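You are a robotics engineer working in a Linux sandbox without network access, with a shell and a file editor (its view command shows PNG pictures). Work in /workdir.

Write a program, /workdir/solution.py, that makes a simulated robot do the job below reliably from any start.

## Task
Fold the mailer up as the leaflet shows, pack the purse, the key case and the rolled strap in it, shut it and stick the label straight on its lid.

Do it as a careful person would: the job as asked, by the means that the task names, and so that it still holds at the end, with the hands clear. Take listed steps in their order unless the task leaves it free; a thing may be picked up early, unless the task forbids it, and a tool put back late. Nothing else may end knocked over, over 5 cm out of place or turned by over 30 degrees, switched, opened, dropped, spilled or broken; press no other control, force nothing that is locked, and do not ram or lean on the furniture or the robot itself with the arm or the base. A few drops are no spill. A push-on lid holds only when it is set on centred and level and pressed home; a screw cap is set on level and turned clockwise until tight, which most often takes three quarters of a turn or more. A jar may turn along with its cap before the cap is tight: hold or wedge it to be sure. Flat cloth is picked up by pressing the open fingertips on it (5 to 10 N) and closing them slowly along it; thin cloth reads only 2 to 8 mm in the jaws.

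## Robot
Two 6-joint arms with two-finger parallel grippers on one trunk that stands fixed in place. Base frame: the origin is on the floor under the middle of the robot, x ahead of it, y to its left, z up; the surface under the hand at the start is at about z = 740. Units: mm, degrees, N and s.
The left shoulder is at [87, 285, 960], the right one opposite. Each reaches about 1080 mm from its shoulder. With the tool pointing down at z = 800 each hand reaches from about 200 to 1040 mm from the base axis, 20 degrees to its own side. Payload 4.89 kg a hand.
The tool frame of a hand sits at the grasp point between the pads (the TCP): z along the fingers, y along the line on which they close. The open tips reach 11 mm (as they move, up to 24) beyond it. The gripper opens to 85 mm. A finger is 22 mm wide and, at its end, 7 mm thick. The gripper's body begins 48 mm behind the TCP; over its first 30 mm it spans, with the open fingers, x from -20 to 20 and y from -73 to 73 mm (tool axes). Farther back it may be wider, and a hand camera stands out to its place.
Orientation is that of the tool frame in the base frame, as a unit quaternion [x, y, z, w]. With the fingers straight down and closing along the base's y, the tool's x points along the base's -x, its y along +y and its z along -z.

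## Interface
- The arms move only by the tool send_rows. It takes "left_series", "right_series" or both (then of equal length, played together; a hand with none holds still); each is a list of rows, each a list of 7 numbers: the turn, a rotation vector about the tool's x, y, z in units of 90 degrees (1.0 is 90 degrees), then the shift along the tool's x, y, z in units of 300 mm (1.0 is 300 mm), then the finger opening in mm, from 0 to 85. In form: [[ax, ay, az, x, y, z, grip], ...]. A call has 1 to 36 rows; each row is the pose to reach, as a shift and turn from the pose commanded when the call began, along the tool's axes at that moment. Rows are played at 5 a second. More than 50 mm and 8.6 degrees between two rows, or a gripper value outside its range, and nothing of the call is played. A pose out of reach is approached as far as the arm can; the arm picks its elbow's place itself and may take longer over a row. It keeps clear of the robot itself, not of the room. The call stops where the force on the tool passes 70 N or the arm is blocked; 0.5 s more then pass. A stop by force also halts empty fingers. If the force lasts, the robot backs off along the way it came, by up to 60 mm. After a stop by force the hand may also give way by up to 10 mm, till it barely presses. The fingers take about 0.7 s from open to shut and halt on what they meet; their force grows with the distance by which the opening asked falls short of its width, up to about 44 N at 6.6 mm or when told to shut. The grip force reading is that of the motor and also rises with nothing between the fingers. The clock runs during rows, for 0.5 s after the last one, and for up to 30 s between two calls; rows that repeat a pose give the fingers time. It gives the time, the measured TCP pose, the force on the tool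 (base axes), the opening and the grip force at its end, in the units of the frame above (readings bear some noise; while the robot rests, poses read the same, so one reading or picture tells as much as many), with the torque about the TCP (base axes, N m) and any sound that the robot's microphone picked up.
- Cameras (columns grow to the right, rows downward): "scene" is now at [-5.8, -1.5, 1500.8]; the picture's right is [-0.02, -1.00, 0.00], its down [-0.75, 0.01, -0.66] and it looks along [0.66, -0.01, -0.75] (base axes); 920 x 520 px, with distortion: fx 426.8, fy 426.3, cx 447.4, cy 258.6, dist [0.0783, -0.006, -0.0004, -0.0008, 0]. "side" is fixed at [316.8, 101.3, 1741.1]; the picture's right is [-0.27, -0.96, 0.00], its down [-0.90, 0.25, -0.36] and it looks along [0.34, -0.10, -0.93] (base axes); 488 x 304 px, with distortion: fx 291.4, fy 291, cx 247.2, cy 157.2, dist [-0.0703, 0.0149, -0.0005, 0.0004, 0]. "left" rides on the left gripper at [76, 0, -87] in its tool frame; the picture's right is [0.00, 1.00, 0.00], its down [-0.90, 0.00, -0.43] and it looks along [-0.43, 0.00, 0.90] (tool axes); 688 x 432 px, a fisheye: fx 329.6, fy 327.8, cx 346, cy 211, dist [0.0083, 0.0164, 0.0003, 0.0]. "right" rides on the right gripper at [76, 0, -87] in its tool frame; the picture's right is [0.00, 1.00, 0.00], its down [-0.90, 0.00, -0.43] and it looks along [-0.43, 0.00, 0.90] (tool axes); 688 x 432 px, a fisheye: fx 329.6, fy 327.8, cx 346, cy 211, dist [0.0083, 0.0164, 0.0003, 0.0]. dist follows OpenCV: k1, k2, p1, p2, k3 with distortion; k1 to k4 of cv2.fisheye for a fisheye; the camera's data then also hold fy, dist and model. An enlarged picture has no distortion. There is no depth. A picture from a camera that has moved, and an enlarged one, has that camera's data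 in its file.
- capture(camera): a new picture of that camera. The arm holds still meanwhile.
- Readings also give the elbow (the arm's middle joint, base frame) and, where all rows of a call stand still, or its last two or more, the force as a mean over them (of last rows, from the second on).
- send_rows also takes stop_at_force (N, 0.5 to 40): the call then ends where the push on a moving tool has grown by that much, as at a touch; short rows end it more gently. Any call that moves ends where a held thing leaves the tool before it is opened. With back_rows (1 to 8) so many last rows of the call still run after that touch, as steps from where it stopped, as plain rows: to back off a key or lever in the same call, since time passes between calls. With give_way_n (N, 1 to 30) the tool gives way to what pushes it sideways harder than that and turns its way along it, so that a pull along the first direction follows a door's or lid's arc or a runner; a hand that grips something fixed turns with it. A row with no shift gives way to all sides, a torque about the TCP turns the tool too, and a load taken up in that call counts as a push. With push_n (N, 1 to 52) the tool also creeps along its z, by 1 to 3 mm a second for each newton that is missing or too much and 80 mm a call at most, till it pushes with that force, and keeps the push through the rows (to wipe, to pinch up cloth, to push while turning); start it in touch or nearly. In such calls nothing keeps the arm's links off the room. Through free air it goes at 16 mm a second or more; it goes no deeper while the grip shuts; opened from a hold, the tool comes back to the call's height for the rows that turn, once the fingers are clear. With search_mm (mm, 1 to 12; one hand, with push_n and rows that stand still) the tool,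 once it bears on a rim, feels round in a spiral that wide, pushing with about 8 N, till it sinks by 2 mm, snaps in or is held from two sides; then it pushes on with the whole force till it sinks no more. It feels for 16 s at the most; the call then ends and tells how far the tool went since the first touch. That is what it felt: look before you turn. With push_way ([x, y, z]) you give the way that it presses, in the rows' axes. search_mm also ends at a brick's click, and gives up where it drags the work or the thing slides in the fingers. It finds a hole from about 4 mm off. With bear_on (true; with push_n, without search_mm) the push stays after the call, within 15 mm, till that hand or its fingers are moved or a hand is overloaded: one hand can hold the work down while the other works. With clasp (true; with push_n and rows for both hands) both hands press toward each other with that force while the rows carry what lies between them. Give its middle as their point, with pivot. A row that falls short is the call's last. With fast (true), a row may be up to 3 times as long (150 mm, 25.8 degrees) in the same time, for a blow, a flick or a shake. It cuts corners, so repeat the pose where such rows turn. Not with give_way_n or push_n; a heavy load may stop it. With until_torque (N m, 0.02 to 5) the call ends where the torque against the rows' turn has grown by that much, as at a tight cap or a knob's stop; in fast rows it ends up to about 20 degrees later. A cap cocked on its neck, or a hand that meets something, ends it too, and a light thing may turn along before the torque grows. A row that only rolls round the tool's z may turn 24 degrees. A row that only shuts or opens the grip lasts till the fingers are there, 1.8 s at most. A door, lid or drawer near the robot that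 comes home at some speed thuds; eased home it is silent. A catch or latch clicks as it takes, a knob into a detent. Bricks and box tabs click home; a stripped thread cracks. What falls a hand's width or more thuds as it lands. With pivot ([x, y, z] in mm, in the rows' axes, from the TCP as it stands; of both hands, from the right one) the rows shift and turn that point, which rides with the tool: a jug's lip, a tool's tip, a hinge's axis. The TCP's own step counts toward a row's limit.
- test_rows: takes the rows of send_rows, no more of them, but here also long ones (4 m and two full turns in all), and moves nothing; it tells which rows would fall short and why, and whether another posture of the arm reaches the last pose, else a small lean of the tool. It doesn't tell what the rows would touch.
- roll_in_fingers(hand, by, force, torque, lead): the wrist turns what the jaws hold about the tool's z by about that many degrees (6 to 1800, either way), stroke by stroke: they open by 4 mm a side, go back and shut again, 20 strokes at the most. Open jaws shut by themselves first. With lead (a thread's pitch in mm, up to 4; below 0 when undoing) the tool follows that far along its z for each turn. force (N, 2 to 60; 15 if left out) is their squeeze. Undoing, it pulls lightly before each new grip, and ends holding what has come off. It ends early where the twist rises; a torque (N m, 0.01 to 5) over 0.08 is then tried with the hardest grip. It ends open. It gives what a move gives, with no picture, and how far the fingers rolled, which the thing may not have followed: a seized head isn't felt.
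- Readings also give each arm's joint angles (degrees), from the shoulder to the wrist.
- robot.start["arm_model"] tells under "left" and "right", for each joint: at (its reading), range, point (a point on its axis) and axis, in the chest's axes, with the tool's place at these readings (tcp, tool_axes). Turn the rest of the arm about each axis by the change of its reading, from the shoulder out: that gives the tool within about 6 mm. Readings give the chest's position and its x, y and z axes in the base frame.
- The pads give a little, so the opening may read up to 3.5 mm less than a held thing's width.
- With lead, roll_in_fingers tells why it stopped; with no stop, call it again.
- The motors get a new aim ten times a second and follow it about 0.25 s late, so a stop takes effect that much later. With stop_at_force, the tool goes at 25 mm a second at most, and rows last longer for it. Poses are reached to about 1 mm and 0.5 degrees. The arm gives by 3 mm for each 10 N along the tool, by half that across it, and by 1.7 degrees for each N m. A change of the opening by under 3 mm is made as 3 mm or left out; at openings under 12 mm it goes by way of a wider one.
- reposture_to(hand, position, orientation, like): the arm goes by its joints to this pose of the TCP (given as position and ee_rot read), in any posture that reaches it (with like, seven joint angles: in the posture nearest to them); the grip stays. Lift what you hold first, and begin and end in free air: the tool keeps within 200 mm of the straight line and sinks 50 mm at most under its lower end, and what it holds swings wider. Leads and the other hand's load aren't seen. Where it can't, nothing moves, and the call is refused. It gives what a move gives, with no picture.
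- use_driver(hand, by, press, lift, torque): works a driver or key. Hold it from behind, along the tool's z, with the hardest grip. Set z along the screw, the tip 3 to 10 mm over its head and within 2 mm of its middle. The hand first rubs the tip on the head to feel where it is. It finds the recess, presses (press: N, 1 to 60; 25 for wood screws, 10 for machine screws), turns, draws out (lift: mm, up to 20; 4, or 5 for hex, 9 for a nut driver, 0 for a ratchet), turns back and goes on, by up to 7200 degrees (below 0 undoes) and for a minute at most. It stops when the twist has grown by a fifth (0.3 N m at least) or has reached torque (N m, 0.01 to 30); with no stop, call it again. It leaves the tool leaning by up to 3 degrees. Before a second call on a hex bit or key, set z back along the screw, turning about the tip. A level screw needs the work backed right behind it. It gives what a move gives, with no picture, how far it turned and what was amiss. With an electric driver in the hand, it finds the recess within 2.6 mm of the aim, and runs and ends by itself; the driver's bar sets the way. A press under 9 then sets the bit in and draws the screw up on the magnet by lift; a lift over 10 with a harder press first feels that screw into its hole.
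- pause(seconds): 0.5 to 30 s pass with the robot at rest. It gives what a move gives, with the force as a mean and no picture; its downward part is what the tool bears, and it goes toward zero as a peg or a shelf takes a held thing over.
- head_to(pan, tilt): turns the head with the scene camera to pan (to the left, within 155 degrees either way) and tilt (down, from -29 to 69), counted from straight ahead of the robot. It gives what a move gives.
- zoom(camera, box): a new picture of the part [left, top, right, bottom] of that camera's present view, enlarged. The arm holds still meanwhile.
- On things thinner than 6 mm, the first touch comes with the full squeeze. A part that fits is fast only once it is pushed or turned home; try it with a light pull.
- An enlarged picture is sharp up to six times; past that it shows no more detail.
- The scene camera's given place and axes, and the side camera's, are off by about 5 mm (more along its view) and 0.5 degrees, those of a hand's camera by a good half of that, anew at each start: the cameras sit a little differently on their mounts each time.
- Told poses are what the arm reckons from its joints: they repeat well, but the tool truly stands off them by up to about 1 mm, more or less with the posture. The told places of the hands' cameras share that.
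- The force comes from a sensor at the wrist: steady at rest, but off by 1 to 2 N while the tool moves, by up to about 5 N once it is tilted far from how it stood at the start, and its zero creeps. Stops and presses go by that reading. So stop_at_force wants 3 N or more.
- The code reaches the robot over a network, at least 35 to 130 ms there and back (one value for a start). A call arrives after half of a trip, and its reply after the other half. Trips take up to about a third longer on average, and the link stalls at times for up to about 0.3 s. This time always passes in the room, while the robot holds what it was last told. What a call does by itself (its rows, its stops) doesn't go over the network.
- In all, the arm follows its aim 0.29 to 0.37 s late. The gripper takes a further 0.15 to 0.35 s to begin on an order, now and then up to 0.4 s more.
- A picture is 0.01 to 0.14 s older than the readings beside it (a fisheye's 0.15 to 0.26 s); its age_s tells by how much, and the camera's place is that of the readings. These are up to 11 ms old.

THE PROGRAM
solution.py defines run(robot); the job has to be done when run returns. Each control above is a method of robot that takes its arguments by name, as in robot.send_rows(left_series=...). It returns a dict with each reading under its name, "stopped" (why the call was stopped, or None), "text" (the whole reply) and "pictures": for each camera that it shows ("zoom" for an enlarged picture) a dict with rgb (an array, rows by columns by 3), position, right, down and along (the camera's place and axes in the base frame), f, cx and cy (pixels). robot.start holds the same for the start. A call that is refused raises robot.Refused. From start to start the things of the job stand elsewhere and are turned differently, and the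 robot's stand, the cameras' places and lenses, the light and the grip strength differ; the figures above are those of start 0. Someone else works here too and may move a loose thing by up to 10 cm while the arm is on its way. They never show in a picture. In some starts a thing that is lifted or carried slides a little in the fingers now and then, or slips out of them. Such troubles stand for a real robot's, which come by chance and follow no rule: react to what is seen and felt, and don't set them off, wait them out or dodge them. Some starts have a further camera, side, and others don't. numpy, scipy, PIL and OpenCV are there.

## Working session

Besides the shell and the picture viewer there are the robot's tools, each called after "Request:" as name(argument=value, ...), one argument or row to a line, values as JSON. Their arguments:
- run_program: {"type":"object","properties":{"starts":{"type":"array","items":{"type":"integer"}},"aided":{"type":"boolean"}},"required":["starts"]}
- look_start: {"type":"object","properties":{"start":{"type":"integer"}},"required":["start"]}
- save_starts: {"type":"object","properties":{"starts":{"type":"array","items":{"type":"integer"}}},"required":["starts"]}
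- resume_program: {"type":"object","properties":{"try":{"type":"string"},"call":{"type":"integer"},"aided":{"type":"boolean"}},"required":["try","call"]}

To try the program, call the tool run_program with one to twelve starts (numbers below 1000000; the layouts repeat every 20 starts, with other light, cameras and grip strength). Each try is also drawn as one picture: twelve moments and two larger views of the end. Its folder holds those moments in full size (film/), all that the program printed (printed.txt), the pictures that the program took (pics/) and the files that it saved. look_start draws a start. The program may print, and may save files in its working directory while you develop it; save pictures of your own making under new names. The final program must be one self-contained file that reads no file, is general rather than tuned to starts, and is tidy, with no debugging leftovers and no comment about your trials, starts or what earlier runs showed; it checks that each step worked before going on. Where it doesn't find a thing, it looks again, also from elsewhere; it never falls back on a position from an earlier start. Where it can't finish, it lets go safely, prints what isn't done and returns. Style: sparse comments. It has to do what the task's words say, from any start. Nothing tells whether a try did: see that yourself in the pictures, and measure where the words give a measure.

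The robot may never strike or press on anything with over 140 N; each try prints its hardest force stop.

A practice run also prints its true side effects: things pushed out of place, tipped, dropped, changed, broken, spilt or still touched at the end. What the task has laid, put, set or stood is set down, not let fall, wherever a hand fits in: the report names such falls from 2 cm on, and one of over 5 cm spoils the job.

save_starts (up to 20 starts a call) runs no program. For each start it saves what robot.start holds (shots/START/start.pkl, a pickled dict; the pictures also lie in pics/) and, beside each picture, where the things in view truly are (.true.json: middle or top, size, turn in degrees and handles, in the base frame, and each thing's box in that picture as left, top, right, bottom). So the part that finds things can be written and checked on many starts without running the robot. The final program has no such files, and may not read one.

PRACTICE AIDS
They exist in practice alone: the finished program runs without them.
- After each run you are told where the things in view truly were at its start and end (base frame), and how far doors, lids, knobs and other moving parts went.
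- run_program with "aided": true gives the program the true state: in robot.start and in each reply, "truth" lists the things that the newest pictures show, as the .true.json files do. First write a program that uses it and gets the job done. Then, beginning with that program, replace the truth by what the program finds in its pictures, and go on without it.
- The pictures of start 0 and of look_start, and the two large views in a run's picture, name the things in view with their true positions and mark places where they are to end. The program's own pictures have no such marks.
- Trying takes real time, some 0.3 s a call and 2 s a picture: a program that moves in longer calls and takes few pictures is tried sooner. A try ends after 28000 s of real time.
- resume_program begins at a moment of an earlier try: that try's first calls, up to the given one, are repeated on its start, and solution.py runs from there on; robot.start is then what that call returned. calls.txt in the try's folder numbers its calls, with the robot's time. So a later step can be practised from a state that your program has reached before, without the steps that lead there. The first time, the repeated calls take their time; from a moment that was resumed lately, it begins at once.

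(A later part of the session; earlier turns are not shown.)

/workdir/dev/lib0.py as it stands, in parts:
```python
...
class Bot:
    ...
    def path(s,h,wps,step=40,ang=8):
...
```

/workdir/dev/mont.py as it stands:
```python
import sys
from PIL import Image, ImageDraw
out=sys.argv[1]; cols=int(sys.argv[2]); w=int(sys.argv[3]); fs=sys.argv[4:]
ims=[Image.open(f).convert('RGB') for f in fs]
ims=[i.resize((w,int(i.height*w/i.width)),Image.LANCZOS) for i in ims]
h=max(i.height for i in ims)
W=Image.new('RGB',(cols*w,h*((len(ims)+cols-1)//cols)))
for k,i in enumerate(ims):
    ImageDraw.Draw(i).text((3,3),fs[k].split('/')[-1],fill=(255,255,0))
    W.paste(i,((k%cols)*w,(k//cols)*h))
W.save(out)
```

View /workdir/pics/m.png

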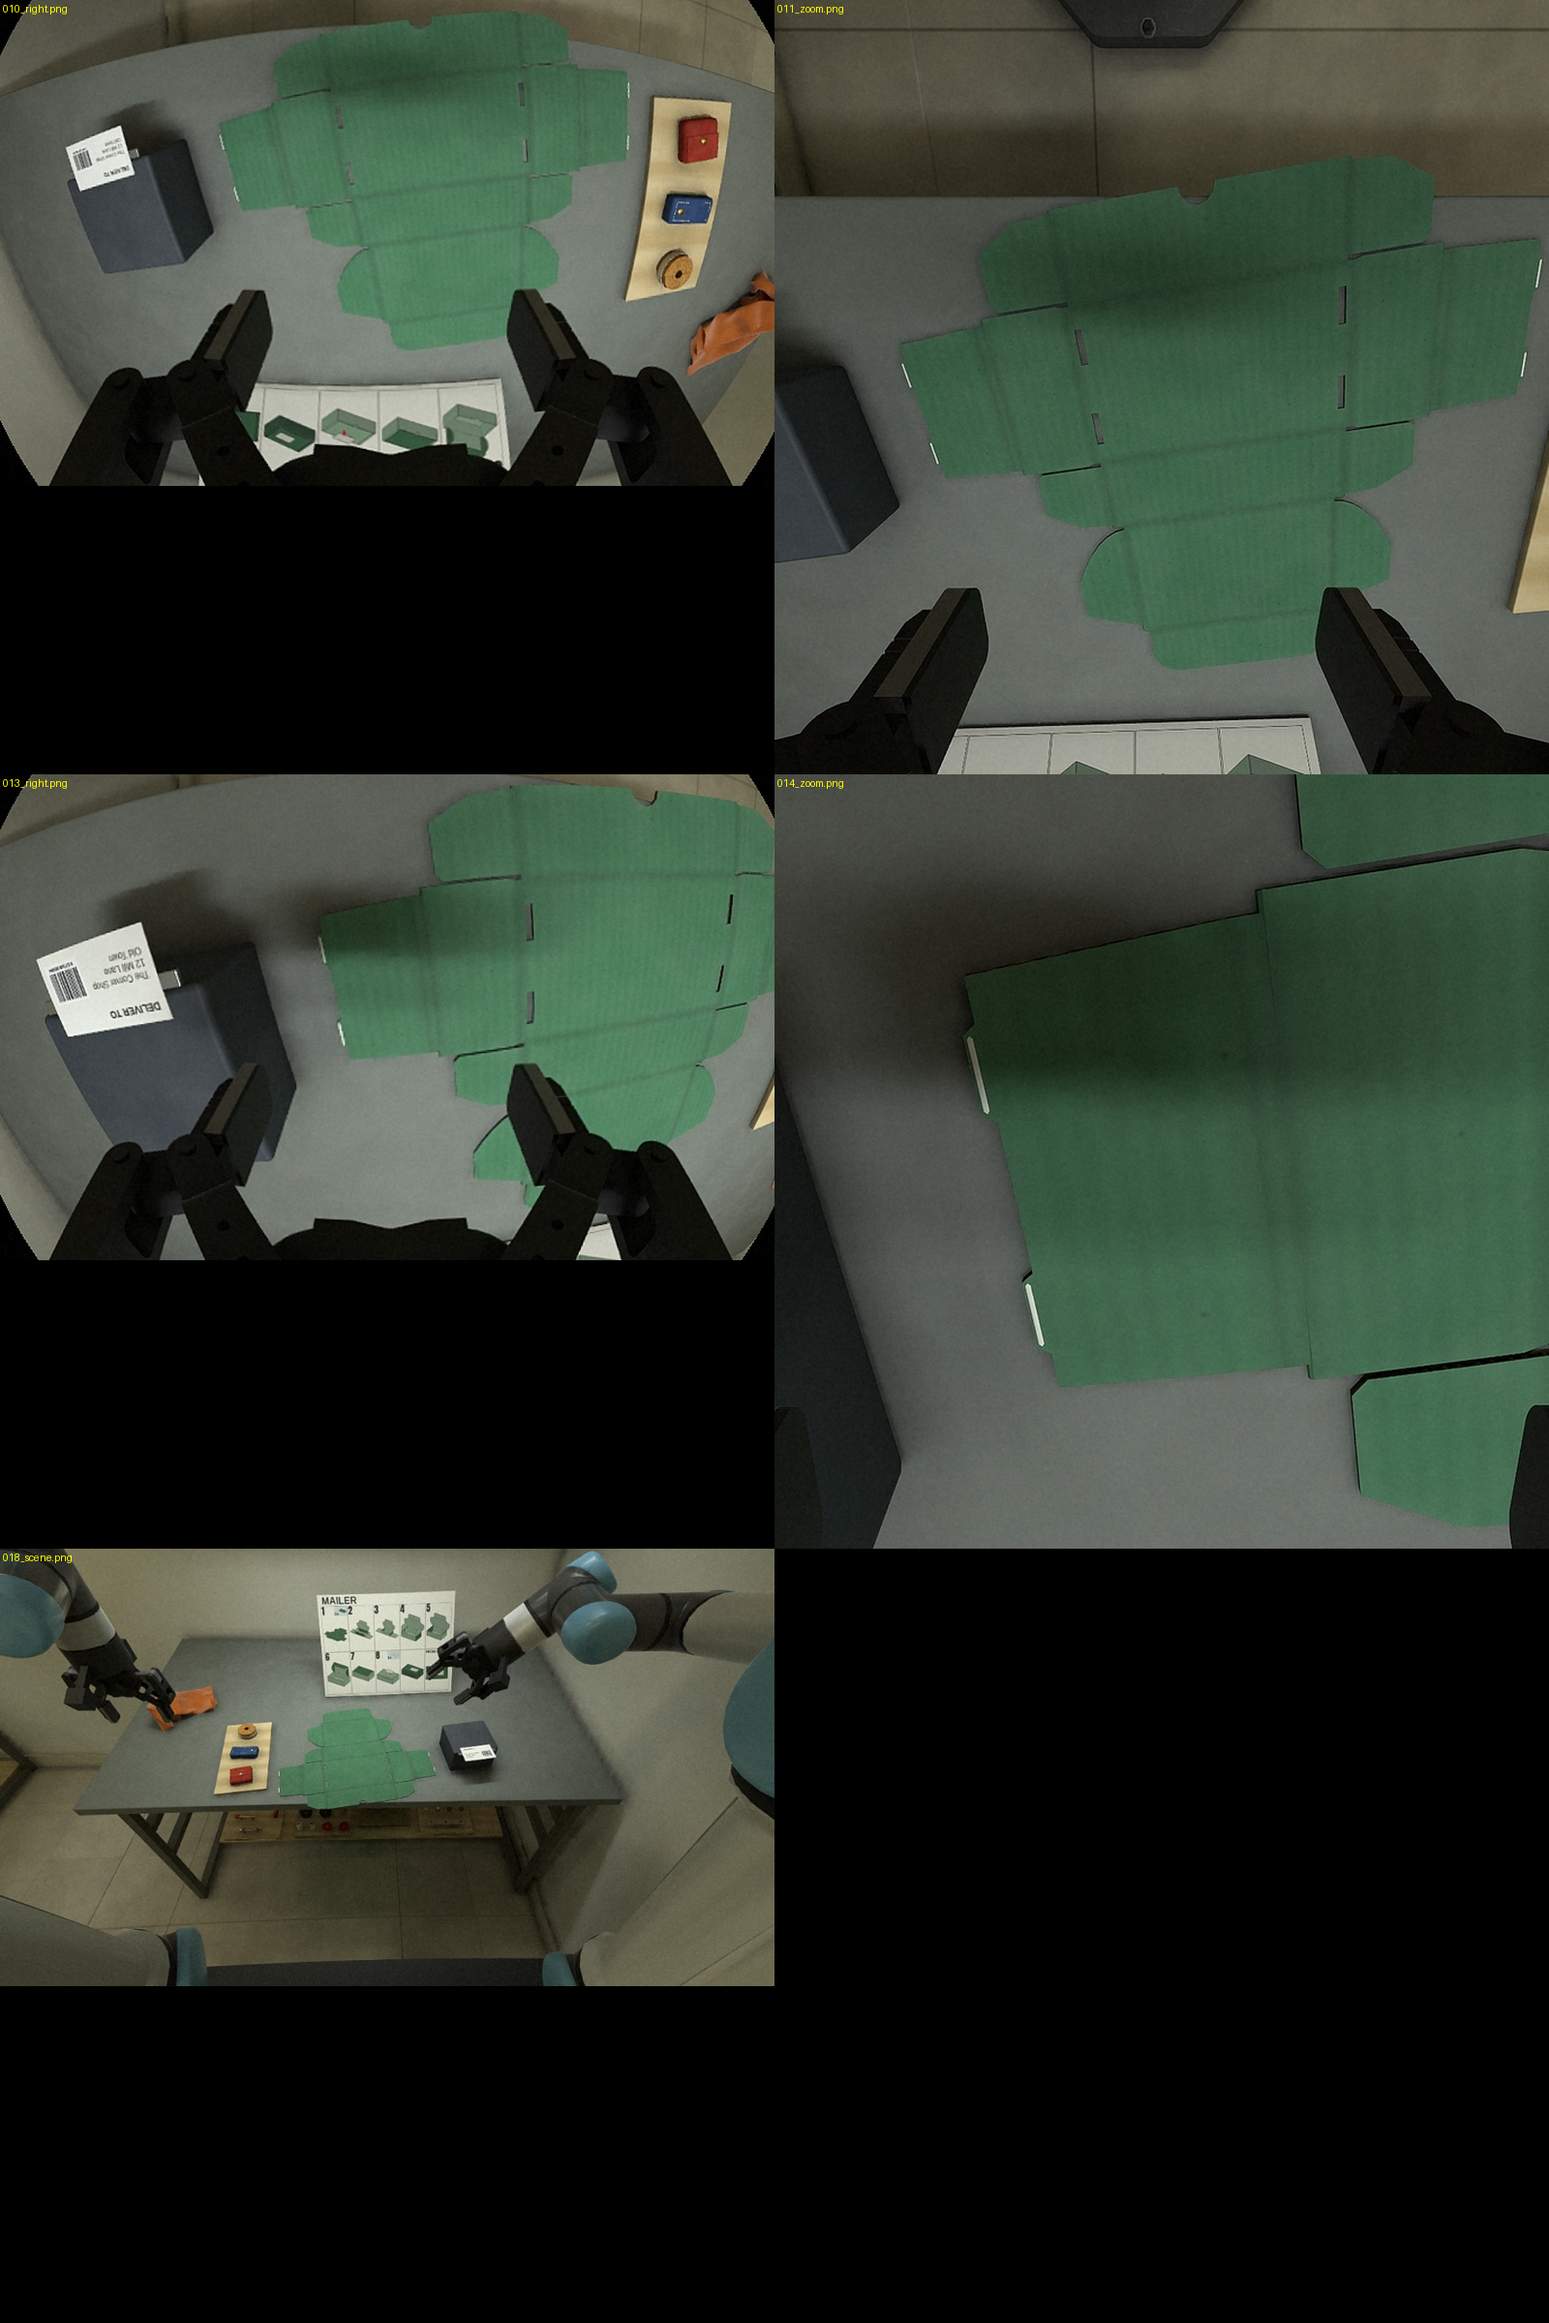

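```bash
cd /workdir; cat > dev/cam.py <<'E'
import numpy as np, json, cv2
from PIL import Image
def load(f):
    c=json.load(open(f.replace('.png','.json'))); c['rgb']=np.array(Image.open(f).convert('RGB')); return c
def project(c,P):
    P=np.asarray(P,float); d=P-np.asarray(c['position'])
    x=d@np.asarray(c['right']); y=d@np.asarray(c['down']); z=d@np.asarray(c['along'])
    k=c.get('dist'); fy=c.get('fy',c['f'])
    if c.get('model')=='fisheye':
        r=np.hypot(x,y)+1e-9; t=np.arctan2(r,z); td=t*(1+k[0]*t**2+k[1]*t**4+k[2]*t**6+k[3]*t**8)
        a,b=x/r*td,y/r*td
    else:
        a,b=x/z,y/z
        if k is not None:
            r2=a*a+b*b; s=1+k[0]*r2+k[1]*r2*r2+k[4]*r2**3
            a,b=a*s+2*k[2]*a*b+k[3]*(r2+2*a*a),b*s+k[2]*(r2+2*b*b)+2*k[3]*a*b
    return np.stack([c['f']*a+c['cx'],fy*b+c['cy']],-1)
def ortho(c,o,yaw,ur,vr,z,s):
    u=np.arange(ur[0],ur[1],1/s); v=np.arange(vr[1],vr[0],-1/s)
    U,V=np.meshgrid(u,v); ca,sa=np.cos(np.radians(yaw)),np.sin(np.radians(yaw))
    P=np.stack([o[0]+ca*U-sa*V,o[1]+sa*U+ca*V,np.full_like(U,z)],-1)
    q=project(c,P).astype(np.float32)
    return cv2.remap(c['rgb'],q[...,0],q[...,1],cv2.INTER_CUBIC)
E
python3 - <<'E'
import sys; sys.path.insert(0,'dev')
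from cam import *
c=load('runs/003_start0/pics/011_zoom.png'); print({k:v for k,v in c.items() if k!='rgb'}, c['rgb'].shape)
s=4
im=ortho(c,(637,42),-81.3,(-220,220),(-120,260),743,s).copy()
im=np.clip(im*1.6,0,255).astype(np.uint8)
for u in range(-220,221,20):
    x=(u+220)*s; cv2.line(im,(x,0),(x,12),(255,255,0),1); cv2.putText(im,str(u),(x-12,26),0,0.45,(255,255,0))
    for v in range(-120,261,20): cv2.circle(im,(x,(260-v)*s),1,(255,0,0),-1)
for v in range(-120,261,20): cv2.putText(im,str(v),(2,(260-v)*s+4),0,0.45,(255,255,0))
Image.fromarray(im).save('pics/m.png')
E
```

```text
{'position': [583.0, 0.6, 1086.8], 'right': [-0.0019, 1.0, 0.0017], 'down': [0.9024, 0.001, 0.4309], 'along': [0.4309, 0.0023, -0.9024], 'f': 436.1, 'cx': 334.8, 'cy': 456.8, 'age_s': 0.205} (688, 688, 3)
```

View /workdir/pics/m.png

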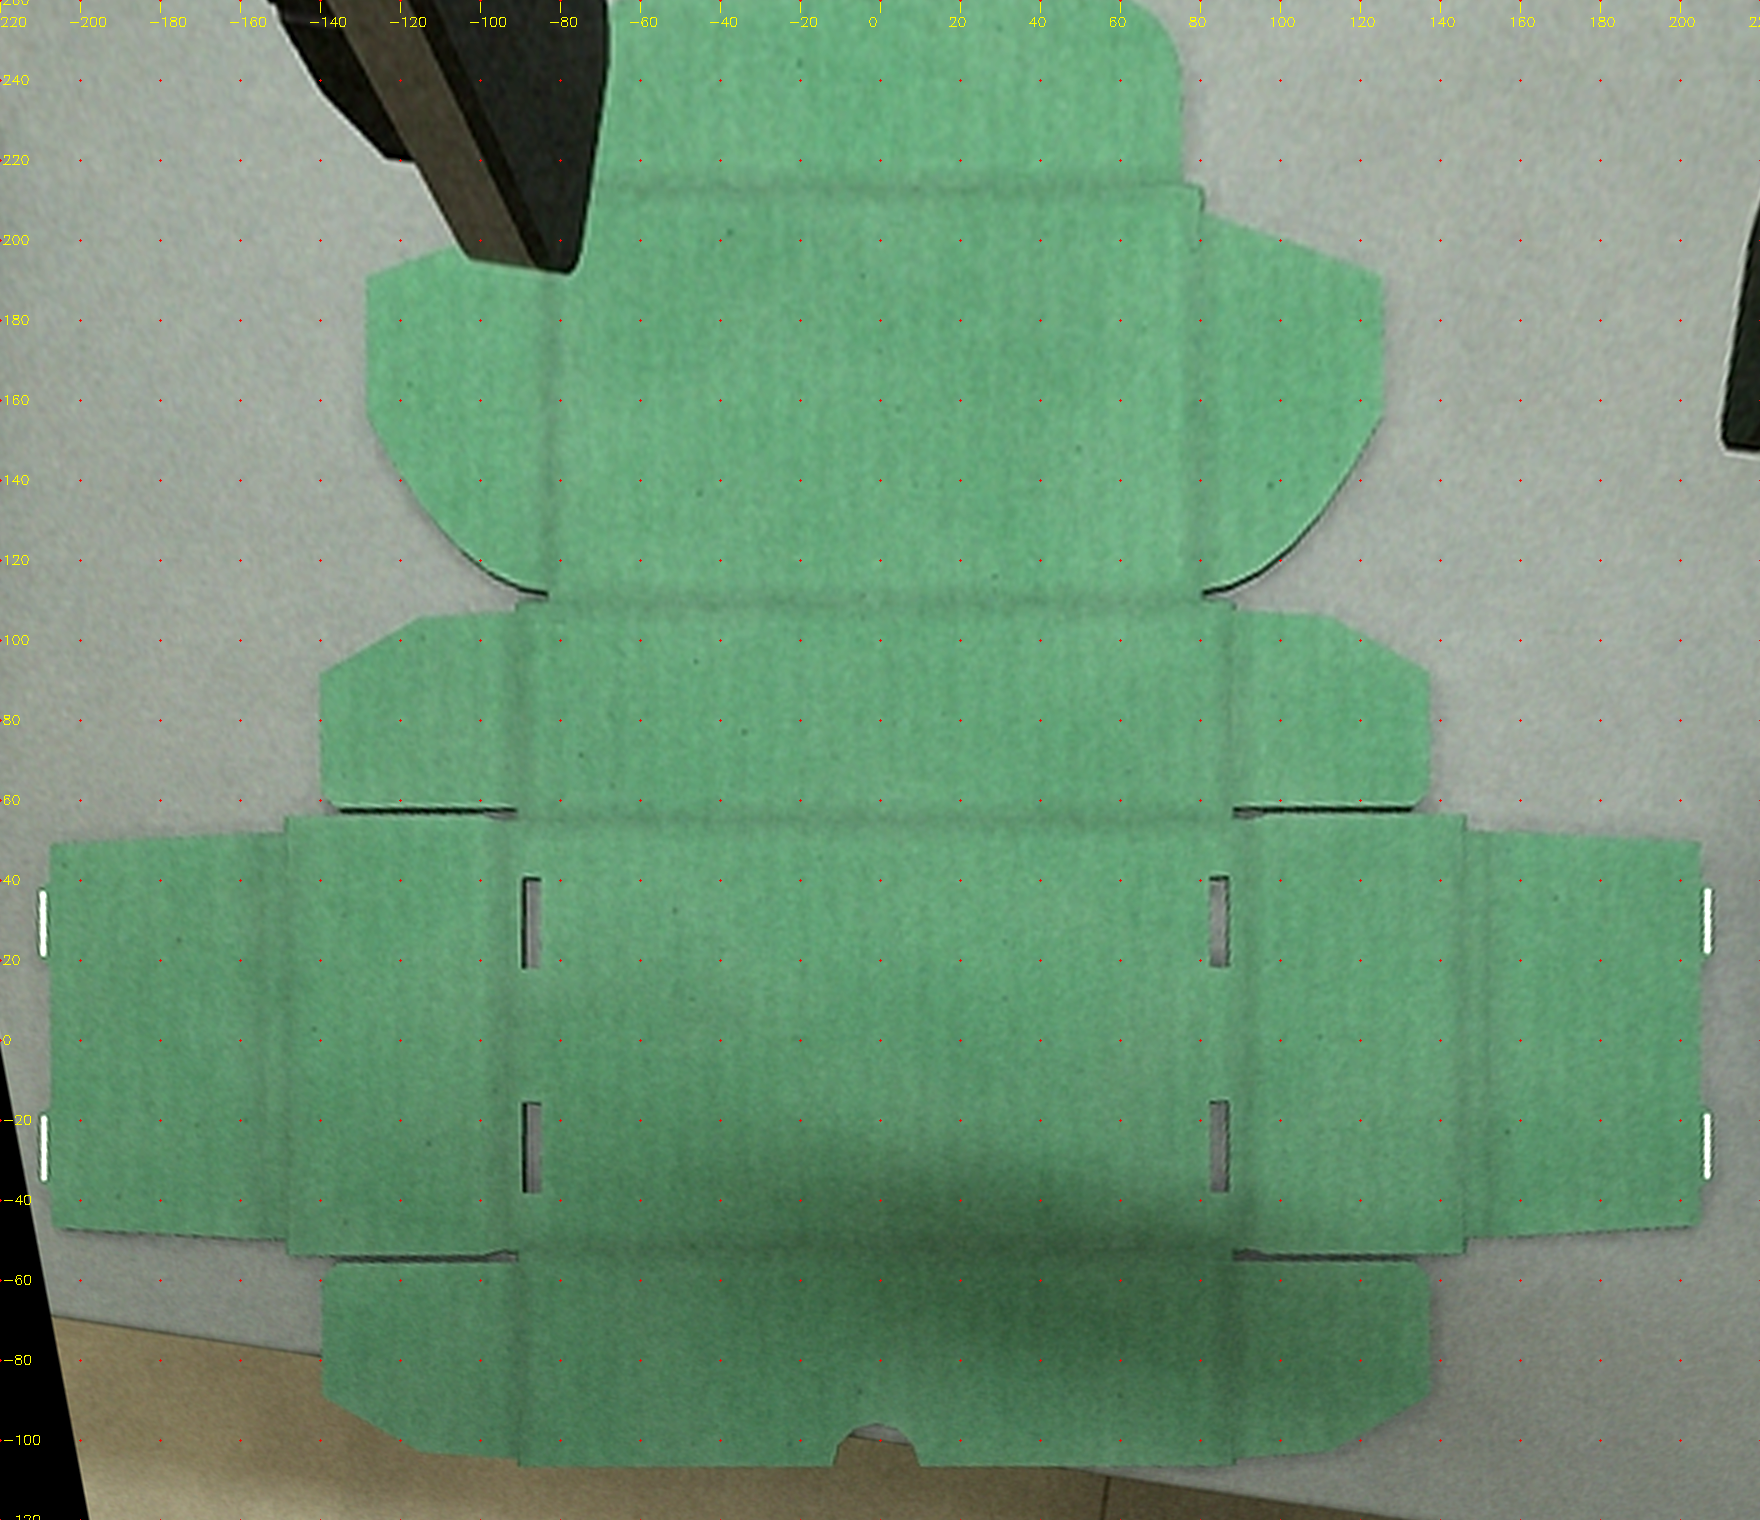

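```bash
cd /workdir
cat > dev/lib1.py <<'E'
import numpy as np, time, json
from scipy.spatial.transform import Rotation as Rot
np.set_printoptions(precision=1, suppress=True, linewidth=200)
LOG=open('log.txt','w')
def log(*a): print(*a,file=LOG,flush=True)
def unit(v):
    v=np.asarray(v,float); return v/np.linalg.norm(v)
def fx(z,x):
    z=unit(z); x=np.asarray(x,float); x=unit(x-z*(x@z)); return np.column_stack([x,np.cross(z,x),z])
def rot(axis,deg): return Rot.from_rotvec(unit(axis)*np.radians(deg)).as_matrix()
def reach(w): return np.sqrt(57.5**2-(37-(85.4-w)/2)**2)-33
def lean(to,deg,x):
    "hand leaning its wrist toward horizontal direction `to`"
    t=unit([to[0],to[1],0]); return rot(np.cross([0,0,1],t),deg)@fx([0,0,-1],[x[0],x[1],0])
H=('left','right')
class Bot:
    def __init__(s,robot):
        s.r=robot; s.last=robot.start
        s.cmd={h:s.meas(h) for h in H}
        s.grip={h:min(85,max(0,robot.start[h+'_grip_width'])) for h in H}
        s.o=np.array([0,0,740.]); s.B=np.eye(3); s.seen={}
    def setbox(s,x,y,yaw):
        s.o=np.array([x,y,740.]); s.B=rot([0,0,1],yaw)
    def truth(s):
        for t in s.last.get('truth',[]): s.seen[t['name']]=t
        return {t['name']:t for t in s.last.get('truth',[])}
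    def truebox(s):
        t=s.truth()['mailer']; s.setbox(t['centre'][0],t['centre'][1],t['yaw'])
    def meas(s,h):
        return np.array(s.last[h+'_position'],float),Rot.from_quat(s.last[h+'_ee_rot']).as_matrix()
    def tip(s,h,cmd=False):
        p,R=s.cmd[h] if cmd else s.meas(h); return s.B.T@(p+R[:,2]*reach(s.grip[h])-s.o)
    def F(s,h): return s.B.T@np.array(s.last[h+'_force'])
    def state(s,tag=''):
        T=s.truth(); m=T.get('mailer')
        ab=lambda n:''.join(w[0] for w in n.split()[1:]) if n!='mailer lid' else 'lid'
        log(f"{tag:14s} t={s.last['clock']:.0f} L{s.tip('left')} F{s.F('left')} R{s.tip('right')} F{s.F('right')} g={s.last['left_grip_width']},{s.last['right_grip_width']}",
            (s.B.T@(np.array(m['centre'])-s.o),m['yaw'],m['tilt']) if m else '', ' '.join(f"{ab(n)}={t['now']:.0f}" for n,t in sorted(T.items()) if 'now' in t), s.last['stopped'] or '',
            *[l for l in s.last['text'].split('\n') if 'sound' in l or 'heard' in l])
    def path(s,h,wps,step,ang):
        p,R=s.cmd[h]; g=s.grip[h]; out=[]; t=p+R[:,2]*reach(g)
        for w in wps:
            t1=t if w[0] is None else s.o+s.B@np.asarray(w[0],float); R1=R if len(w)<2 or w[1] is None else s.B@w[1]; g=g if len(w)<3 or w[2] is None else w[2]
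            rv=Rot.from_matrix(R.T@R1).as_rotvec()
            n=max(1,int(np.ceil(max(np.linalg.norm(t1-t)/step,np.degrees(np.linalg.norm(rv))/ang)-1e-6)))
            for i in range(1,n+1):
                Ri=R@Rot.from_rotvec(rv*i/n).as_matrix(); out.append((t+(t1-t)*i/n-Ri[:,2]*reach(g),Ri,g))
            t,R=t1,R1
        return out
    def go(s,left=None,right=None,step=30,ang=8,tag=None,**kw):
        P={h:s.path(h,w,step,ang) for h,w in(('left',left),('right',right)) if w}
        n=max(len(v) for v in P.values())
        for v in P.values(): v+= [v[-1]]*(n-len(v))
        if 'push_way' in kw: kw['push_way']=list(map(float,s.cmd[list(P)[0]][1].T@s.B@unit(kw['push_way'])))
        for i in range(0,n,36):
            a={}
            for h,v in P.items():
                p0,R0=s.cmd[h]
                a[h+'_series']=[[*map(float,Rot.from_matrix(R0.T@R).as_rotvec()/(np.pi/2)),*map(float,R0.T@(p-p0)/300),float(g)] for p,R,g in v[i:i+36]]
            s.last=s.r.send_rows(**a,**kw)
            for h,v in P.items():
                p,R,g=v[i:i+36][-1]; s.cmd[h]=(p,R); s.grip[h]=g
            if s.last['stopped'] or 'push_n' in kw:
                for h in P: s.resync(h)
                if s.last['stopped']: break
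        if tag: s.state(tag)
        return s.last
    def resync(s,h):
        p,R=s.meas(h); f=R.T@np.array(s.last[h+'_force'])
        s.cmd[h]=(p-R@(f*[.15,.15,.3])*(np.linalg.norm(f)>2),R)
    def rel(s,h,d,**kw): return s.go(**{h:[(s.tip(h,True)+d,)]},**kw)
    def cap(s,cam='scene',tag=None):
        s.last={**s.last,**s.r.capture(camera=cam)}
        if tag: s.state(tag)
    def zoom(s,half=230,c=(0,40,30),cam='scene',tag=None):
        k=s.scene; d=s.o+s.B@np.array(c)-k['position']; z=d@k['along']
        x=k['cx']+k['f']*(d@k['right'])/z; y=k['cy']+k['f']*(d@k['down'])/z; r=half*k['f']/z
        s.last={**s.last,**s.r.zoom(camera=cam,box=[int(x-r),int(y-r*.6),int(x+r),int(y+r*.6)])}
        if tag: s.state(tag)
E
cat > dev/e1.py <<'E'
def run(robot):
    b=Bot(robot); b.scene=robot.start['pictures']['scene']; b.truebox(); b.state('start')
    RL=lean([-1,0.3],25,[-1,0]); RR=lean([0,-1],0,[0,-1])
    b.go(left=[([-60,25,150],RL,0),([-60,25,20],)],right=[([50,-150,200],RR,0),([50,-30,100],)],tag='over')
    b.go(left=[([-60,25,-5],)],stop_at_force=5,step=4,tag='Ltouch'); log(b.last['text'])
    b.rel('left',[0,0,-3],tag='press')
    b.go(right=[([70,-80,20],)],tag='r')
    b.go(right=[([70,-80,-5],)],stop_at_force=4,step=3,tag='Rtouch')
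    z=b.tip('right')[2]
    b.go(right=[([70,-80,15],),([70,-125,15],),([70,-125,z-2.2],)],step=15,tag='beside')
    b.go(right=[([70,-110,z-2.2],)],stop_at_force=3,step=2,tag='edge')
    b.zoom(tag='z')
    t=b.tip('right',True)
    b.go(right=[(t+[0,54*(1-np.cos(a)),54*np.sin(a)],) for a in np.radians(np.arange(2,31,2))],push_n=4,push_way=[0,1,0],tag='lift30'); log(b.last['text'])
    b.zoom(tag='z')
    b.rel('right',[0,-20,0],step=5,tag='off')
    b.zoom(tag='z')
E
cat dev/lib1.py dev/e1.py > solution.py
```

```text
(no output)
```

Request:
run_program(
  starts=[0],
  aided=true,
)

```text
start 0: the program ran to its end; ended at 21 s after 12 calls; force stops 0; side effects: parcel is still touched; picture: runs/004_start0/film.png
truly, at the start (base frame, mm): mailer middle [637.0, 42.0, 741.0], turned -81.0 degrees; purse middle [617.0, 347.0, 758.0], turned -77.0 degrees; mailer inside top [641.0, 43.0, 743.0], turned -81.0 degrees; key case middle [702.0, 357.0, 758.0], turned -88.0 degrees; rolled strap middle [786.0, 366.0, 759.0], turned 97.0 degrees; label middle [633.0, -272.0, 815.0], turned -82.0 degrees; label feeder middle [692.0, -263.0, 777.0], turned -82.0 degrees; mailer right inner wall middle [665.0, -138.0, 741.0], turned to 0.0 degrees (shut 90.0, open 0.0); mailer right wall top middle [660.0, -108.0, 741.0], turned to 0.0 degrees (shut 90.0, open 0.0); mailer right front ear middle [575.0, -82.0, 741.0], turned to -0.0 degrees (shut 90.0, open 0.0); mailer right outer wall middle [655.0, -77.0, 741.0], turned to -0.0 degrees (shut 90.0, open 0.0); mailer right back ear middle [734.0, -58.0, 741.0], turned to 0.0 degrees (shut 90.0, open 0.0); mailer front wall middle [557.0, 30.0, 741.0], turned to -0.0 degrees (shut 90.0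, open 0.0); mailer left inner wall middle [610.0, 222.0, 741.0], turned to 0.0 degrees (shut 90.0, open 0.0); order board middle [702.0, 357.0, 744.0], turned -83.0 degrees; mailer right lid wing middle [813.0, -34.0, 741.0], turned to 0.0 degrees (shut 90.0, open 0.0)
truly, at the end (base frame, mm): mailer middle [644.0, 42.0, 741.0], turned -78.0 degrees; purse middle [617.0, 347.0, 758.0], turned -77.0 degrees; mailer inside top [648.0, 43.0, 743.0], turned -78.0 degrees; key case middle [702.0, 357.0, 758.0], turned -88.0 degrees; rolled strap middle [786.0, 366.0, 759.0], turned 97.0 degrees; label middle [633.0, -272.0, 815.0], turned -82.0 degrees; mailer left outer wall middle [619.0, 161.0, 742.0], turned to 0.0 degrees (shut 90.0, open 0.0); mailer left back ear middle [699.0, 170.0, 742.0], turned to 0.0 degrees (shut 90.0, open 0.0); mailer right front ear middle [589.0, -85.0, 742.0], turned to 0.0 degrees (shut 90.0, open 0.0); mailer front wall middle [565.0, 26.0, 742.0], turned to 0.0 degrees (shut 90.0, open 0.0); mailer left wall top middle [612.0, 191.0, 742.0], turned to -0.0 degrees (shut 90.0, open 0.0); mailer back wall middle [724.0, 59.0, 741.0], turned to 0.0 degrees (shut 90.0, open 0.0); mailer left front ear middle [542.0, 137.0, 742.0], turned to 0.0 degrees (shut 90.0, open 0.0); mailer left inner wall middle [606.0, 221.0, 742.0], turned to -0.0 degrees (shut 90.0, open 0.0); mailer right outer wall middle [669.0, -76.0, 742.0], turned to 0.0 degrees (shut 90.0, open 0.0); mailer left lid wing middle [782.0, 176.0, 742.0], turned to 0.0 degrees (shut 90.0, open 0.0)
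truly, parts that move: mailer right inner wall turns from 90 (shut) to 0 (open) degrees: 0 at the start, 0 to 0 on the way, 0 at the end; mailer right wall top turns from 90 (shut) to 0 (open) degrees: 0 at the start, 0 to 0 on the way, -0 at the end; mailer right front ear turns from 90 (shut) to 0 (open) degrees: -0 at the start, -0 to -0 on the way, 0 at the end; mailer right outer wall turns from 90 (shut) to 0 (open) degrees: -0 at the start, -0 to -0 on the way, 0 at the end; mailer right back ear turns from 90 (shut) to 0 (open) degrees: 0 at the start, 0 to 0 on the way, 0 at the end; mailer front wall turns from 90 (shut) to 0 (open) degrees: -0 at the start, -0 to -0 on the way, 0 at the end; mailer left inner wall turns from 90 (shut) to 0 (open) degrees: 0 at the start, 0 to 0 on the way, -0 at the end; mailer right lid wing turns from 90 (shut) to 0 (open) degrees: 0 at the start, 0 to 0 on the way, 0 at the end
```

```bash
cd /workdir; d=$(ls -d runs/*/ | tail -1); ls $d; grep -v -E "^(left_|right_|chest|head|clock)" $d/log.txt; python3 dev/mont.py pics/m.png 2 700 $d/pics/*zoom.png
```

```text
calls.txt
film
film.png
log.txt
pics
printed.txt
solution.py
start          t=0 L[-346.1  -67.   302.2] F[0. 0. 0.] R[214.5 -55.3 270.9] F[0. 0. 0.] g=85.3,85.3 (array([0., 0., 1.]), -81.0, 0) fw=-0 liw=0 rbe=0 rfe=-0 riw=0 rlw=0 row=-0 rwt=0 
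over           t=4 L[-59.9  25.1  19.7] F[ 1.   0.1 -1. ] R[ 50.3 -29.7 100.2] F[-0.  -0.3 -0.6] g=0.0,0.0 (array([0., 0., 1.]), -81.0, 0) bw=-0 fw=-0 lbe=0 lfe=-0 liw=0 llw=0 low=-0 lwt=0 rfe=-0 row=-0 
Ltouch         t=6 L[-60.4  25.6   6.9] F[1.5 0.1 0.9] R[ 50.3 -29.7 100.2] F[ 0.2 -0.3 -0.4] g=0.0,0.0 (array([0., 0., 1.]), -81.0, 0) bw=0 fw=0 lbe=0 lfe=0 liw=-0 llw=0 low=0 lwt=-0 rfe=-0 row=-0 stopped in row 6 (left hand): the force on the tool changed by as much as was asked; the commanded pose now lies on the row's line, as far along as the tool got
left joints allow a turn about the tool's z of: [100.0, -250.0]
stopped in row 6 (left hand): the force on the tool changed by as much as was asked; the commanded pose now lies on the row's line, as far along as the tool got
press          t=7 L[-60.3  25.5   6.6] F[ 0.9 -1.4  5.8] R[ 50.3 -29.9 100.3] F[ 0.3 -0.2 -0.3] g=0.0,0.0 (array([0., 0., 1.]), -81.0, 0) bw=0 fw=-0 lbe=0 lfe=0 liw=-0 llw=0 low=0 lwt=-0 rfe=-0 row=-0 
r              t=9 L[-60.3  25.5   6.6] F[ 1.  -1.5  5.7] R[ 69.8 -79.5  20.1] F[-0.1  0.   0.3] g=0.0,0.0 (array([0., 0., 1.]), -81.0, 0) bw=0 fw=-0 lbe=0 lfe=0 liw=-0 low=0 lwt=-0 rfe=-0 row=-0 rwt=-0 
Rtouch         t=11 L[-60.4  25.6   6.9] F[ 1.2 -0.2  0.7] R[ 70.  -79.3   2.7] F[-0.4  0.3  0.9] g=0.0,0.0 (array([0., 0., 1.]), -81.0, 0) bw=0 fw=0 lbe=0 lfe=0 liw=-0 low=0 lwt=-0 rfe=0 row=0 rwt=-0 stopped in row 8 (right hand): the force on the tool changed by as much as was asked; the commanded pose now lies on the row's line, as far along as the tool got
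beside         t=13 L[-60.4  25.6   7. ] F[ 1.2 -0.1  0.7] R[  70.1 -125.4    0.9] F[-0.1 -0.3 -0.1] g=0.0,0.0 (array([0., 0., 1.]), -81.0, 0) bw=0 fw=-0 lbe=0 lfe=0 liw=-0 llw=0 low=0 lwt=-0 rfe=0 row=0 
edge           t=15 L[-60.6  25.7   7. ] F[0.6 0.3 0.6] R[  70.1 -110.1    1.1] F[ 0.3 -1.1  0.1] g=0.0,0.0 (array([-0. ,  6.1,  1. ]), -78.0, 0) bw=0 fw=0 lbe=0 lfe=0 liw=-0 llw=0 low=0 lwt=-0 rfe=0 row=0 
z              t=15 L[-60.6  25.7   7. ] F[0.6 0.3 0.6] R[  70.1 -110.1    1.1] F[ 0.3 -1.1  0.1] g=0.0,0.0 (array([-0. ,  6.1,  1. ]), -78.0, 0) bw=0 fw=0 lbe=0 lfe=0 liw=-0 llw=0 low=0 lwt=-0 rfe=0 row=0 
lift30         t=19 L[-60.5  25.7   7. ] F[0.7 0.3 0.1] R[ 70.  -88.4  27.9] F[-0.1 -0.4 -0.6] g=0.0,0.0 (array([1.1, 6.9, 1. ]), -78.0, 0) bw=0 fw=0 lbe=0 lfe=0 liw=-0 low=0 lwt=-0 rfe=0 row=0 rwt=-0 
right joints allow a turn about the tool's z of: [160.0, -190.0]
z              t=19 L[-60.5  25.7   7. ] F[0.7 0.3 0.1] R[ 70.  -88.4  27.9] F[-0.1 -0.4 -0.6] g=0.0,0.0 (array([1.1, 6.9, 1. ]), -78.0, 0) bw=0 fw=0 lbe=0 lfe=0 liw=-0 low=0 lwt=-0 rfe=0 row=0 rwt=-0 
off            t=21 L[-60.5  25.7   7. ] F[1.  0.5 0.3] R[  69.9 -108.7   27.9] F[ 0.2  0.4 -0.3] g=0.0,0.0 (array([1.1, 6.9, 1. ]), -78.0, 0) bw=0 fw=0 lbe=0 lfe=0 liw=-0 llw=0 low=0 lwt=-0 rfe=0 row=0 
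z              t=21 L[-60.5  25.7   7. ] F[1.  0.5 0.3] R[  69.9 -108.7   27.9] F[ 0.2  0.4 -0.3] g=0.0,0.0 (array([1.1, 6.9, 1. ]), -78.0, 0) bw=0 fw=0 lbe=0 lfe=0 liw=-0 llw=0 low=0 lwt=-0 rfe=0 row=0 
```

```bash
cd /workdir; python3 - <<'E'
s=open('dev/lib1.py').read()
old=s[s.index("        log(f\"{tag:14s}"):s.index("    def path")]
new='''        f=lambda v:'['+' '.join(f'{x:.1f}' for x in v)+']'
        log(f"{tag:9s} L{f(s.tip('left'))} F{f(s.F('left'))} R{f(s.tip('right'))} F{f(s.F('right'))}",
            f"box({' '.join(f'{x:.0f}' for x in s.B.T@(np.array(m['centre'])-s.o))} y{m['yaw']:.0f} t{m['tilt']})" if m else '', ' '.join(f"{ab(n)}={t['now']:.0f}" for n,t in sorted(T.items()) if 'now' in t and abs(t['now'])>0.6), (s.last['stopped'] or '')[:70],
            *[l for l in s.last['text'].split('\\n') if 'sound' in l or 'heard' in l])
'''
s=s.replace(old,new)
open('dev/lib1.py','w').write(s)
E
cat > dev/show.sh <<'E'
#!/bin/bash
cd /workdir; d=$(ls -d runs/*/ | tail -1); grep -v -E "^(left_|right_|chest|head|clock|left j|right j)" $d/log.txt; python3 dev/mont.py pics/m.png ${1:-3} ${2:-600} $(ls $d/pics/*.png | grep -v /000_ | tail -${3:-12})
E
chmod +x dev/show.sh
cat > dev/e1.py <<'E'
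def run(robot):
    b=Bot(robot); b.scene=robot.start['pictures']['scene']; b.truebox(); b.state('start')
    RL=lean([-1,0.3],25,[-1,0]); RR=lean([0,-1],0,[0,-1])
    b.go(left=[([-60,25,150],RL,0),([-60,25,12],)],right=[([50,-150,200],RR,0),([50,-30,100],)],tag='over')
    b.go(left=[(None,)]*6,push_n=20,push_way=[0,0,-1],bear_on=True,tag='Lhold'); log(b.last['text'])
    b.go(right=[([70,-80,10],)],tag='r')
    b.go(right=[([70,-80,-5],)],stop_at_force=4,step=3,tag='Rtouch')
    z=b.tip('right')[2]
    b.go(right=[([70,-80,15],),([70,-125,15],),([70,-125,z-2.2],)],step=15,tag='beside')
    b.go(right=[([70,-110,z-2.2],)],stop_at_force=3,step=2,tag='edge')
    b.zoom()
    t=b.tip('right',True)
    b.go(right=[(t+[0,54*(1-np.cos(a)),54*np.sin(a)],) for a in np.radians(np.arange(2,31,2))],push_n=4,push_way=[0,1,0],tag='lift30'); log(b.last['text'])
    b.zoom()
    b.rel('right',[0,-20,0],step=5,tag='off')
    b.zoom()
E
cat dev/lib1.py dev/e1.py > solution.py
```

```text
(no output)
```

Request:
run_program(
  starts=[0],
  aided=true,
)

```text
start 0: the program ran to its end; ended at 19 s after 11 calls; force stops 0; side effects: parcel is still touched; picture: runs/005_start0/film.png
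truly, at the start (base frame, mm): mailer middle [637.0, 42.0, 741.0], turned -81.0 degrees; purse middle [617.0, 347.0, 758.0], turned -77.0 degrees; mailer inside top [641.0, 43.0, 743.0], turned -81.0 degrees; key case middle [702.0, 357.0, 758.0], turned -88.0 degrees; rolled strap middle [786.0, 366.0, 759.0], turned 97.0 degrees; label middle [633.0, -272.0, 815.0], turned -82.0 degrees; label feeder middle [692.0, -263.0, 777.0], turned -82.0 degrees; mailer right inner wall middle [665.0, -138.0, 741.0], turned to 0.0 degrees (shut 90.0, open 0.0); mailer right wall top middle [660.0, -108.0, 741.0], turned to 0.0 degrees (shut 90.0, open 0.0); mailer right front ear middle [575.0, -82.0, 741.0], turned to -0.0 degrees (shut 90.0, open 0.0); mailer right outer wall middle [655.0, -77.0, 741.0], turned to -0.0 degrees (shut 90.0, open 0.0); mailer right back ear middle [734.0, -58.0, 741.0], turned to 0.0 degrees (shut 90.0, open 0.0); mailer front wall middle [557.0, 30.0, 741.0], turned to -0.0 degrees (shut 90.0, open 0.0); mailer left inner wall middle [610.0, 222.0, 741.0], turned to 0.0 degrees (shut 90.0, open 0.0); order board middle [702.0, 357.0, 744.0], turned -83.0 degrees; mailer right lid wing middle [813.0, -34.0, 741.0], turned to 0.0 degrees (shut 90.0, open 0.0)
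truly, at the end (base frame, mm): mailer middle [639.0, 42.0, 741.0], turned -81.0 degrees; purse middle [617.0, 347.0, 758.0], turned -77.0 degrees; mailer inside top [643.0, 43.0, 743.0], turned -81.0 degrees; key case middle [702.0, 357.0, 758.0], turned -88.0 degrees; rolled strap middle [786.0, 366.0, 759.0], turned 97.0 degrees; label middle [633.0, -272.0, 815.0], turned -82.0 degrees; mailer left outer wall middle [619.0, 162.0, 741.0], turned to 0.0 degrees (shut 90.0, open 0.0); mailer left back ear middle [700.0, 167.0, 741.0], turned to 0.0 degrees (shut 90.0, open 0.0); mailer right front ear middle [578.0, -83.0, 742.0], turned to 0.0 degrees (shut 90.0, open 0.0); mailer left wall top middle [614.0, 192.0, 742.0], turned to -0.0 degrees (shut 90.0, open 0.0); mailer back wall middle [719.0, 55.0, 741.0], turned to 0.0 degrees (shut 90.0, open 0.0); mailer front wall middle [558.0, 29.0, 742.0], turned to 1.3 degrees (shut 90.0, open 0.0); mailer left front ear middle [541.0, 141.0, 742.0], turned to 0.0 degrees (shut 90.0, open 0.0); mailer left inner wall middle [610.0, 222.0, 742.0], turned to -0.0 degrees (shut 90.0, open 0.0); mailer right outer wall middle [658.0, -77.0, 742.0], turned to -0.0 degrees (shut 90.0, open 0.0); mailer left lid wing middle [783.0, 169.0, 742.0], turned to 0.0 degrees (shut 90.0, open 0.0)
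truly, parts that move: mailer right inner wall turns from 90 (shut) to 0 (open) degrees: 0 at the start, 0 to 0 on the way, 0 at the end; mailer right wall top turns from 90 (shut) to 0 (open) degrees: 0 at the start, 0 to 0 on the way, -0 at the end; mailer right front ear turns from 90 (shut) to 0 (open) degrees: -0 at the start, -0 to -0 on the way, 0 at the end; mailer right outer wall turns from 90 (shut) to 0 (open) degrees: -0 at the start, -0 to -0 on the way, -0 at the end; mailer right back ear turns from 90 (shut) to 0 (open) degrees: 0 at the start, 0 to 0 on the way, 0 at the end; mailer front wall turns from 90 (shut) to 0 (open) degrees: -0 at the start, -0 to 1.3 on the way, 1.3 at the end; mailer left inner wall turns from 90 (shut) to 0 (open) degrees: 0 at the start, 0 to 0 on the way, -0 at the end; mailer right lid wing turns from 90 (shut) to 0 (open) degrees: 0 at the start, 0 to 0 on the way, 0 at the end
```

```bash
/workdir/dev/show.sh
```

```text
start     L[-346.1 -67.0 302.2] F[0.0 0.0 0.0] R[214.5 -55.3 270.9] F[0.0 0.0 0.0] box(0 0 1 y-81 t0)  
over      L[-59.6 25.2 12.1] F[0.5 0.2 -1.0] R[50.3 -29.6 100.3] F[0.4 -0.5 0.1] box(0 0 1 y-81 t0)  
Lhold     L[-60.0 25.3 6.4] F[-0.1 -4.7 19.2] R[50.3 -30.1 100.6] F[0.4 -0.3 -0.3] box(0 0 1 y-81 t0)  
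r         L[-60.0 25.2 6.4] F[-0.6 -4.2 19.6] R[70.1 -80.1 10.8] F[0.1 -0.2 -0.2] box(0 0 1 y-81 t0)  
Rtouch    L[-60.0 25.3 6.4] F[-0.1 -4.4 19.2] R[70.0 -80.4 3.0] F[-0.4 0.3 0.4] box(0 0 1 y-81 t0)  stopped in row 5 (right hand): the force on the tool changed by as muc
beside    L[-60.0 25.3 6.4] F[-0.7 -4.1 19.2] R[69.6 -124.7 0.8] F[-0.1 0.1 0.3] box(0 0 1 y-81 t0)  
edge      L[-59.9 25.7 6.4] F[-0.3 -3.5 19.2] R[69.6 -119.7 0.9] F[-0.3 -0.4 -0.5] box(0 1 1 y-81 t0)  stopped in row 5 (right hand): the force on the tool changed by as muc
lift30    L[-59.5 25.6 6.5] F[0.4 -2.7 21.0] R[70.1 -97.7 27.8] F[0.1 -0.0 -0.7] box(0 2 1 y-81 t0) fw=1 
off       L[-59.5 25.6 6.5] F[0.2 -2.5 20.9] R[70.3 -118.2 28.3] F[0.0 0.2 -0.1] box(0 2 1 y-81 t0) fw=1 
```

```bash
cd /workdir; cat > dev/e1.py <<'E'
def run(robot):
    b=Bot(robot); b.scene=robot.start['pictures']['scene']; b.truebox(); b.state('start')
    RL=lean([-1,0.3],25,[-1,0]); RR=lean([0,-1],0,[0,-1])
    b.go(left=[([-50,25,150],RL,0),([-50,25,12],)],right=[([50,-150,200],RR,0),([50,-30,100],)],tag='over')
    b.go(left=[(None,)]*6,push_n=25,push_way=[0,0,-1],bear_on=True,tag='Lhold')
    b.go(right=[([30,-125,15],),([30,-125,0.6],)],step=15,tag='beside')
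    b.go(right=[([30,-110,0.6],)],stop_at_force=3,step=2,tag='edge')
    b.go(right=[(None,)]*6,push_n=5,push_way=[0,1,0],tag='build')
    for k in range(10):
        b.rel('right',[0,0,3],step=1,push_n=5,push_way=[0,1,0],tag='lift')
    b.zoom()
    b.rel('right',[0,-20,0],step=5,tag='off')
    b.zoom()
E
cat dev/lib1.py dev/e1.py > solution.py
```

```text
(no output)
```

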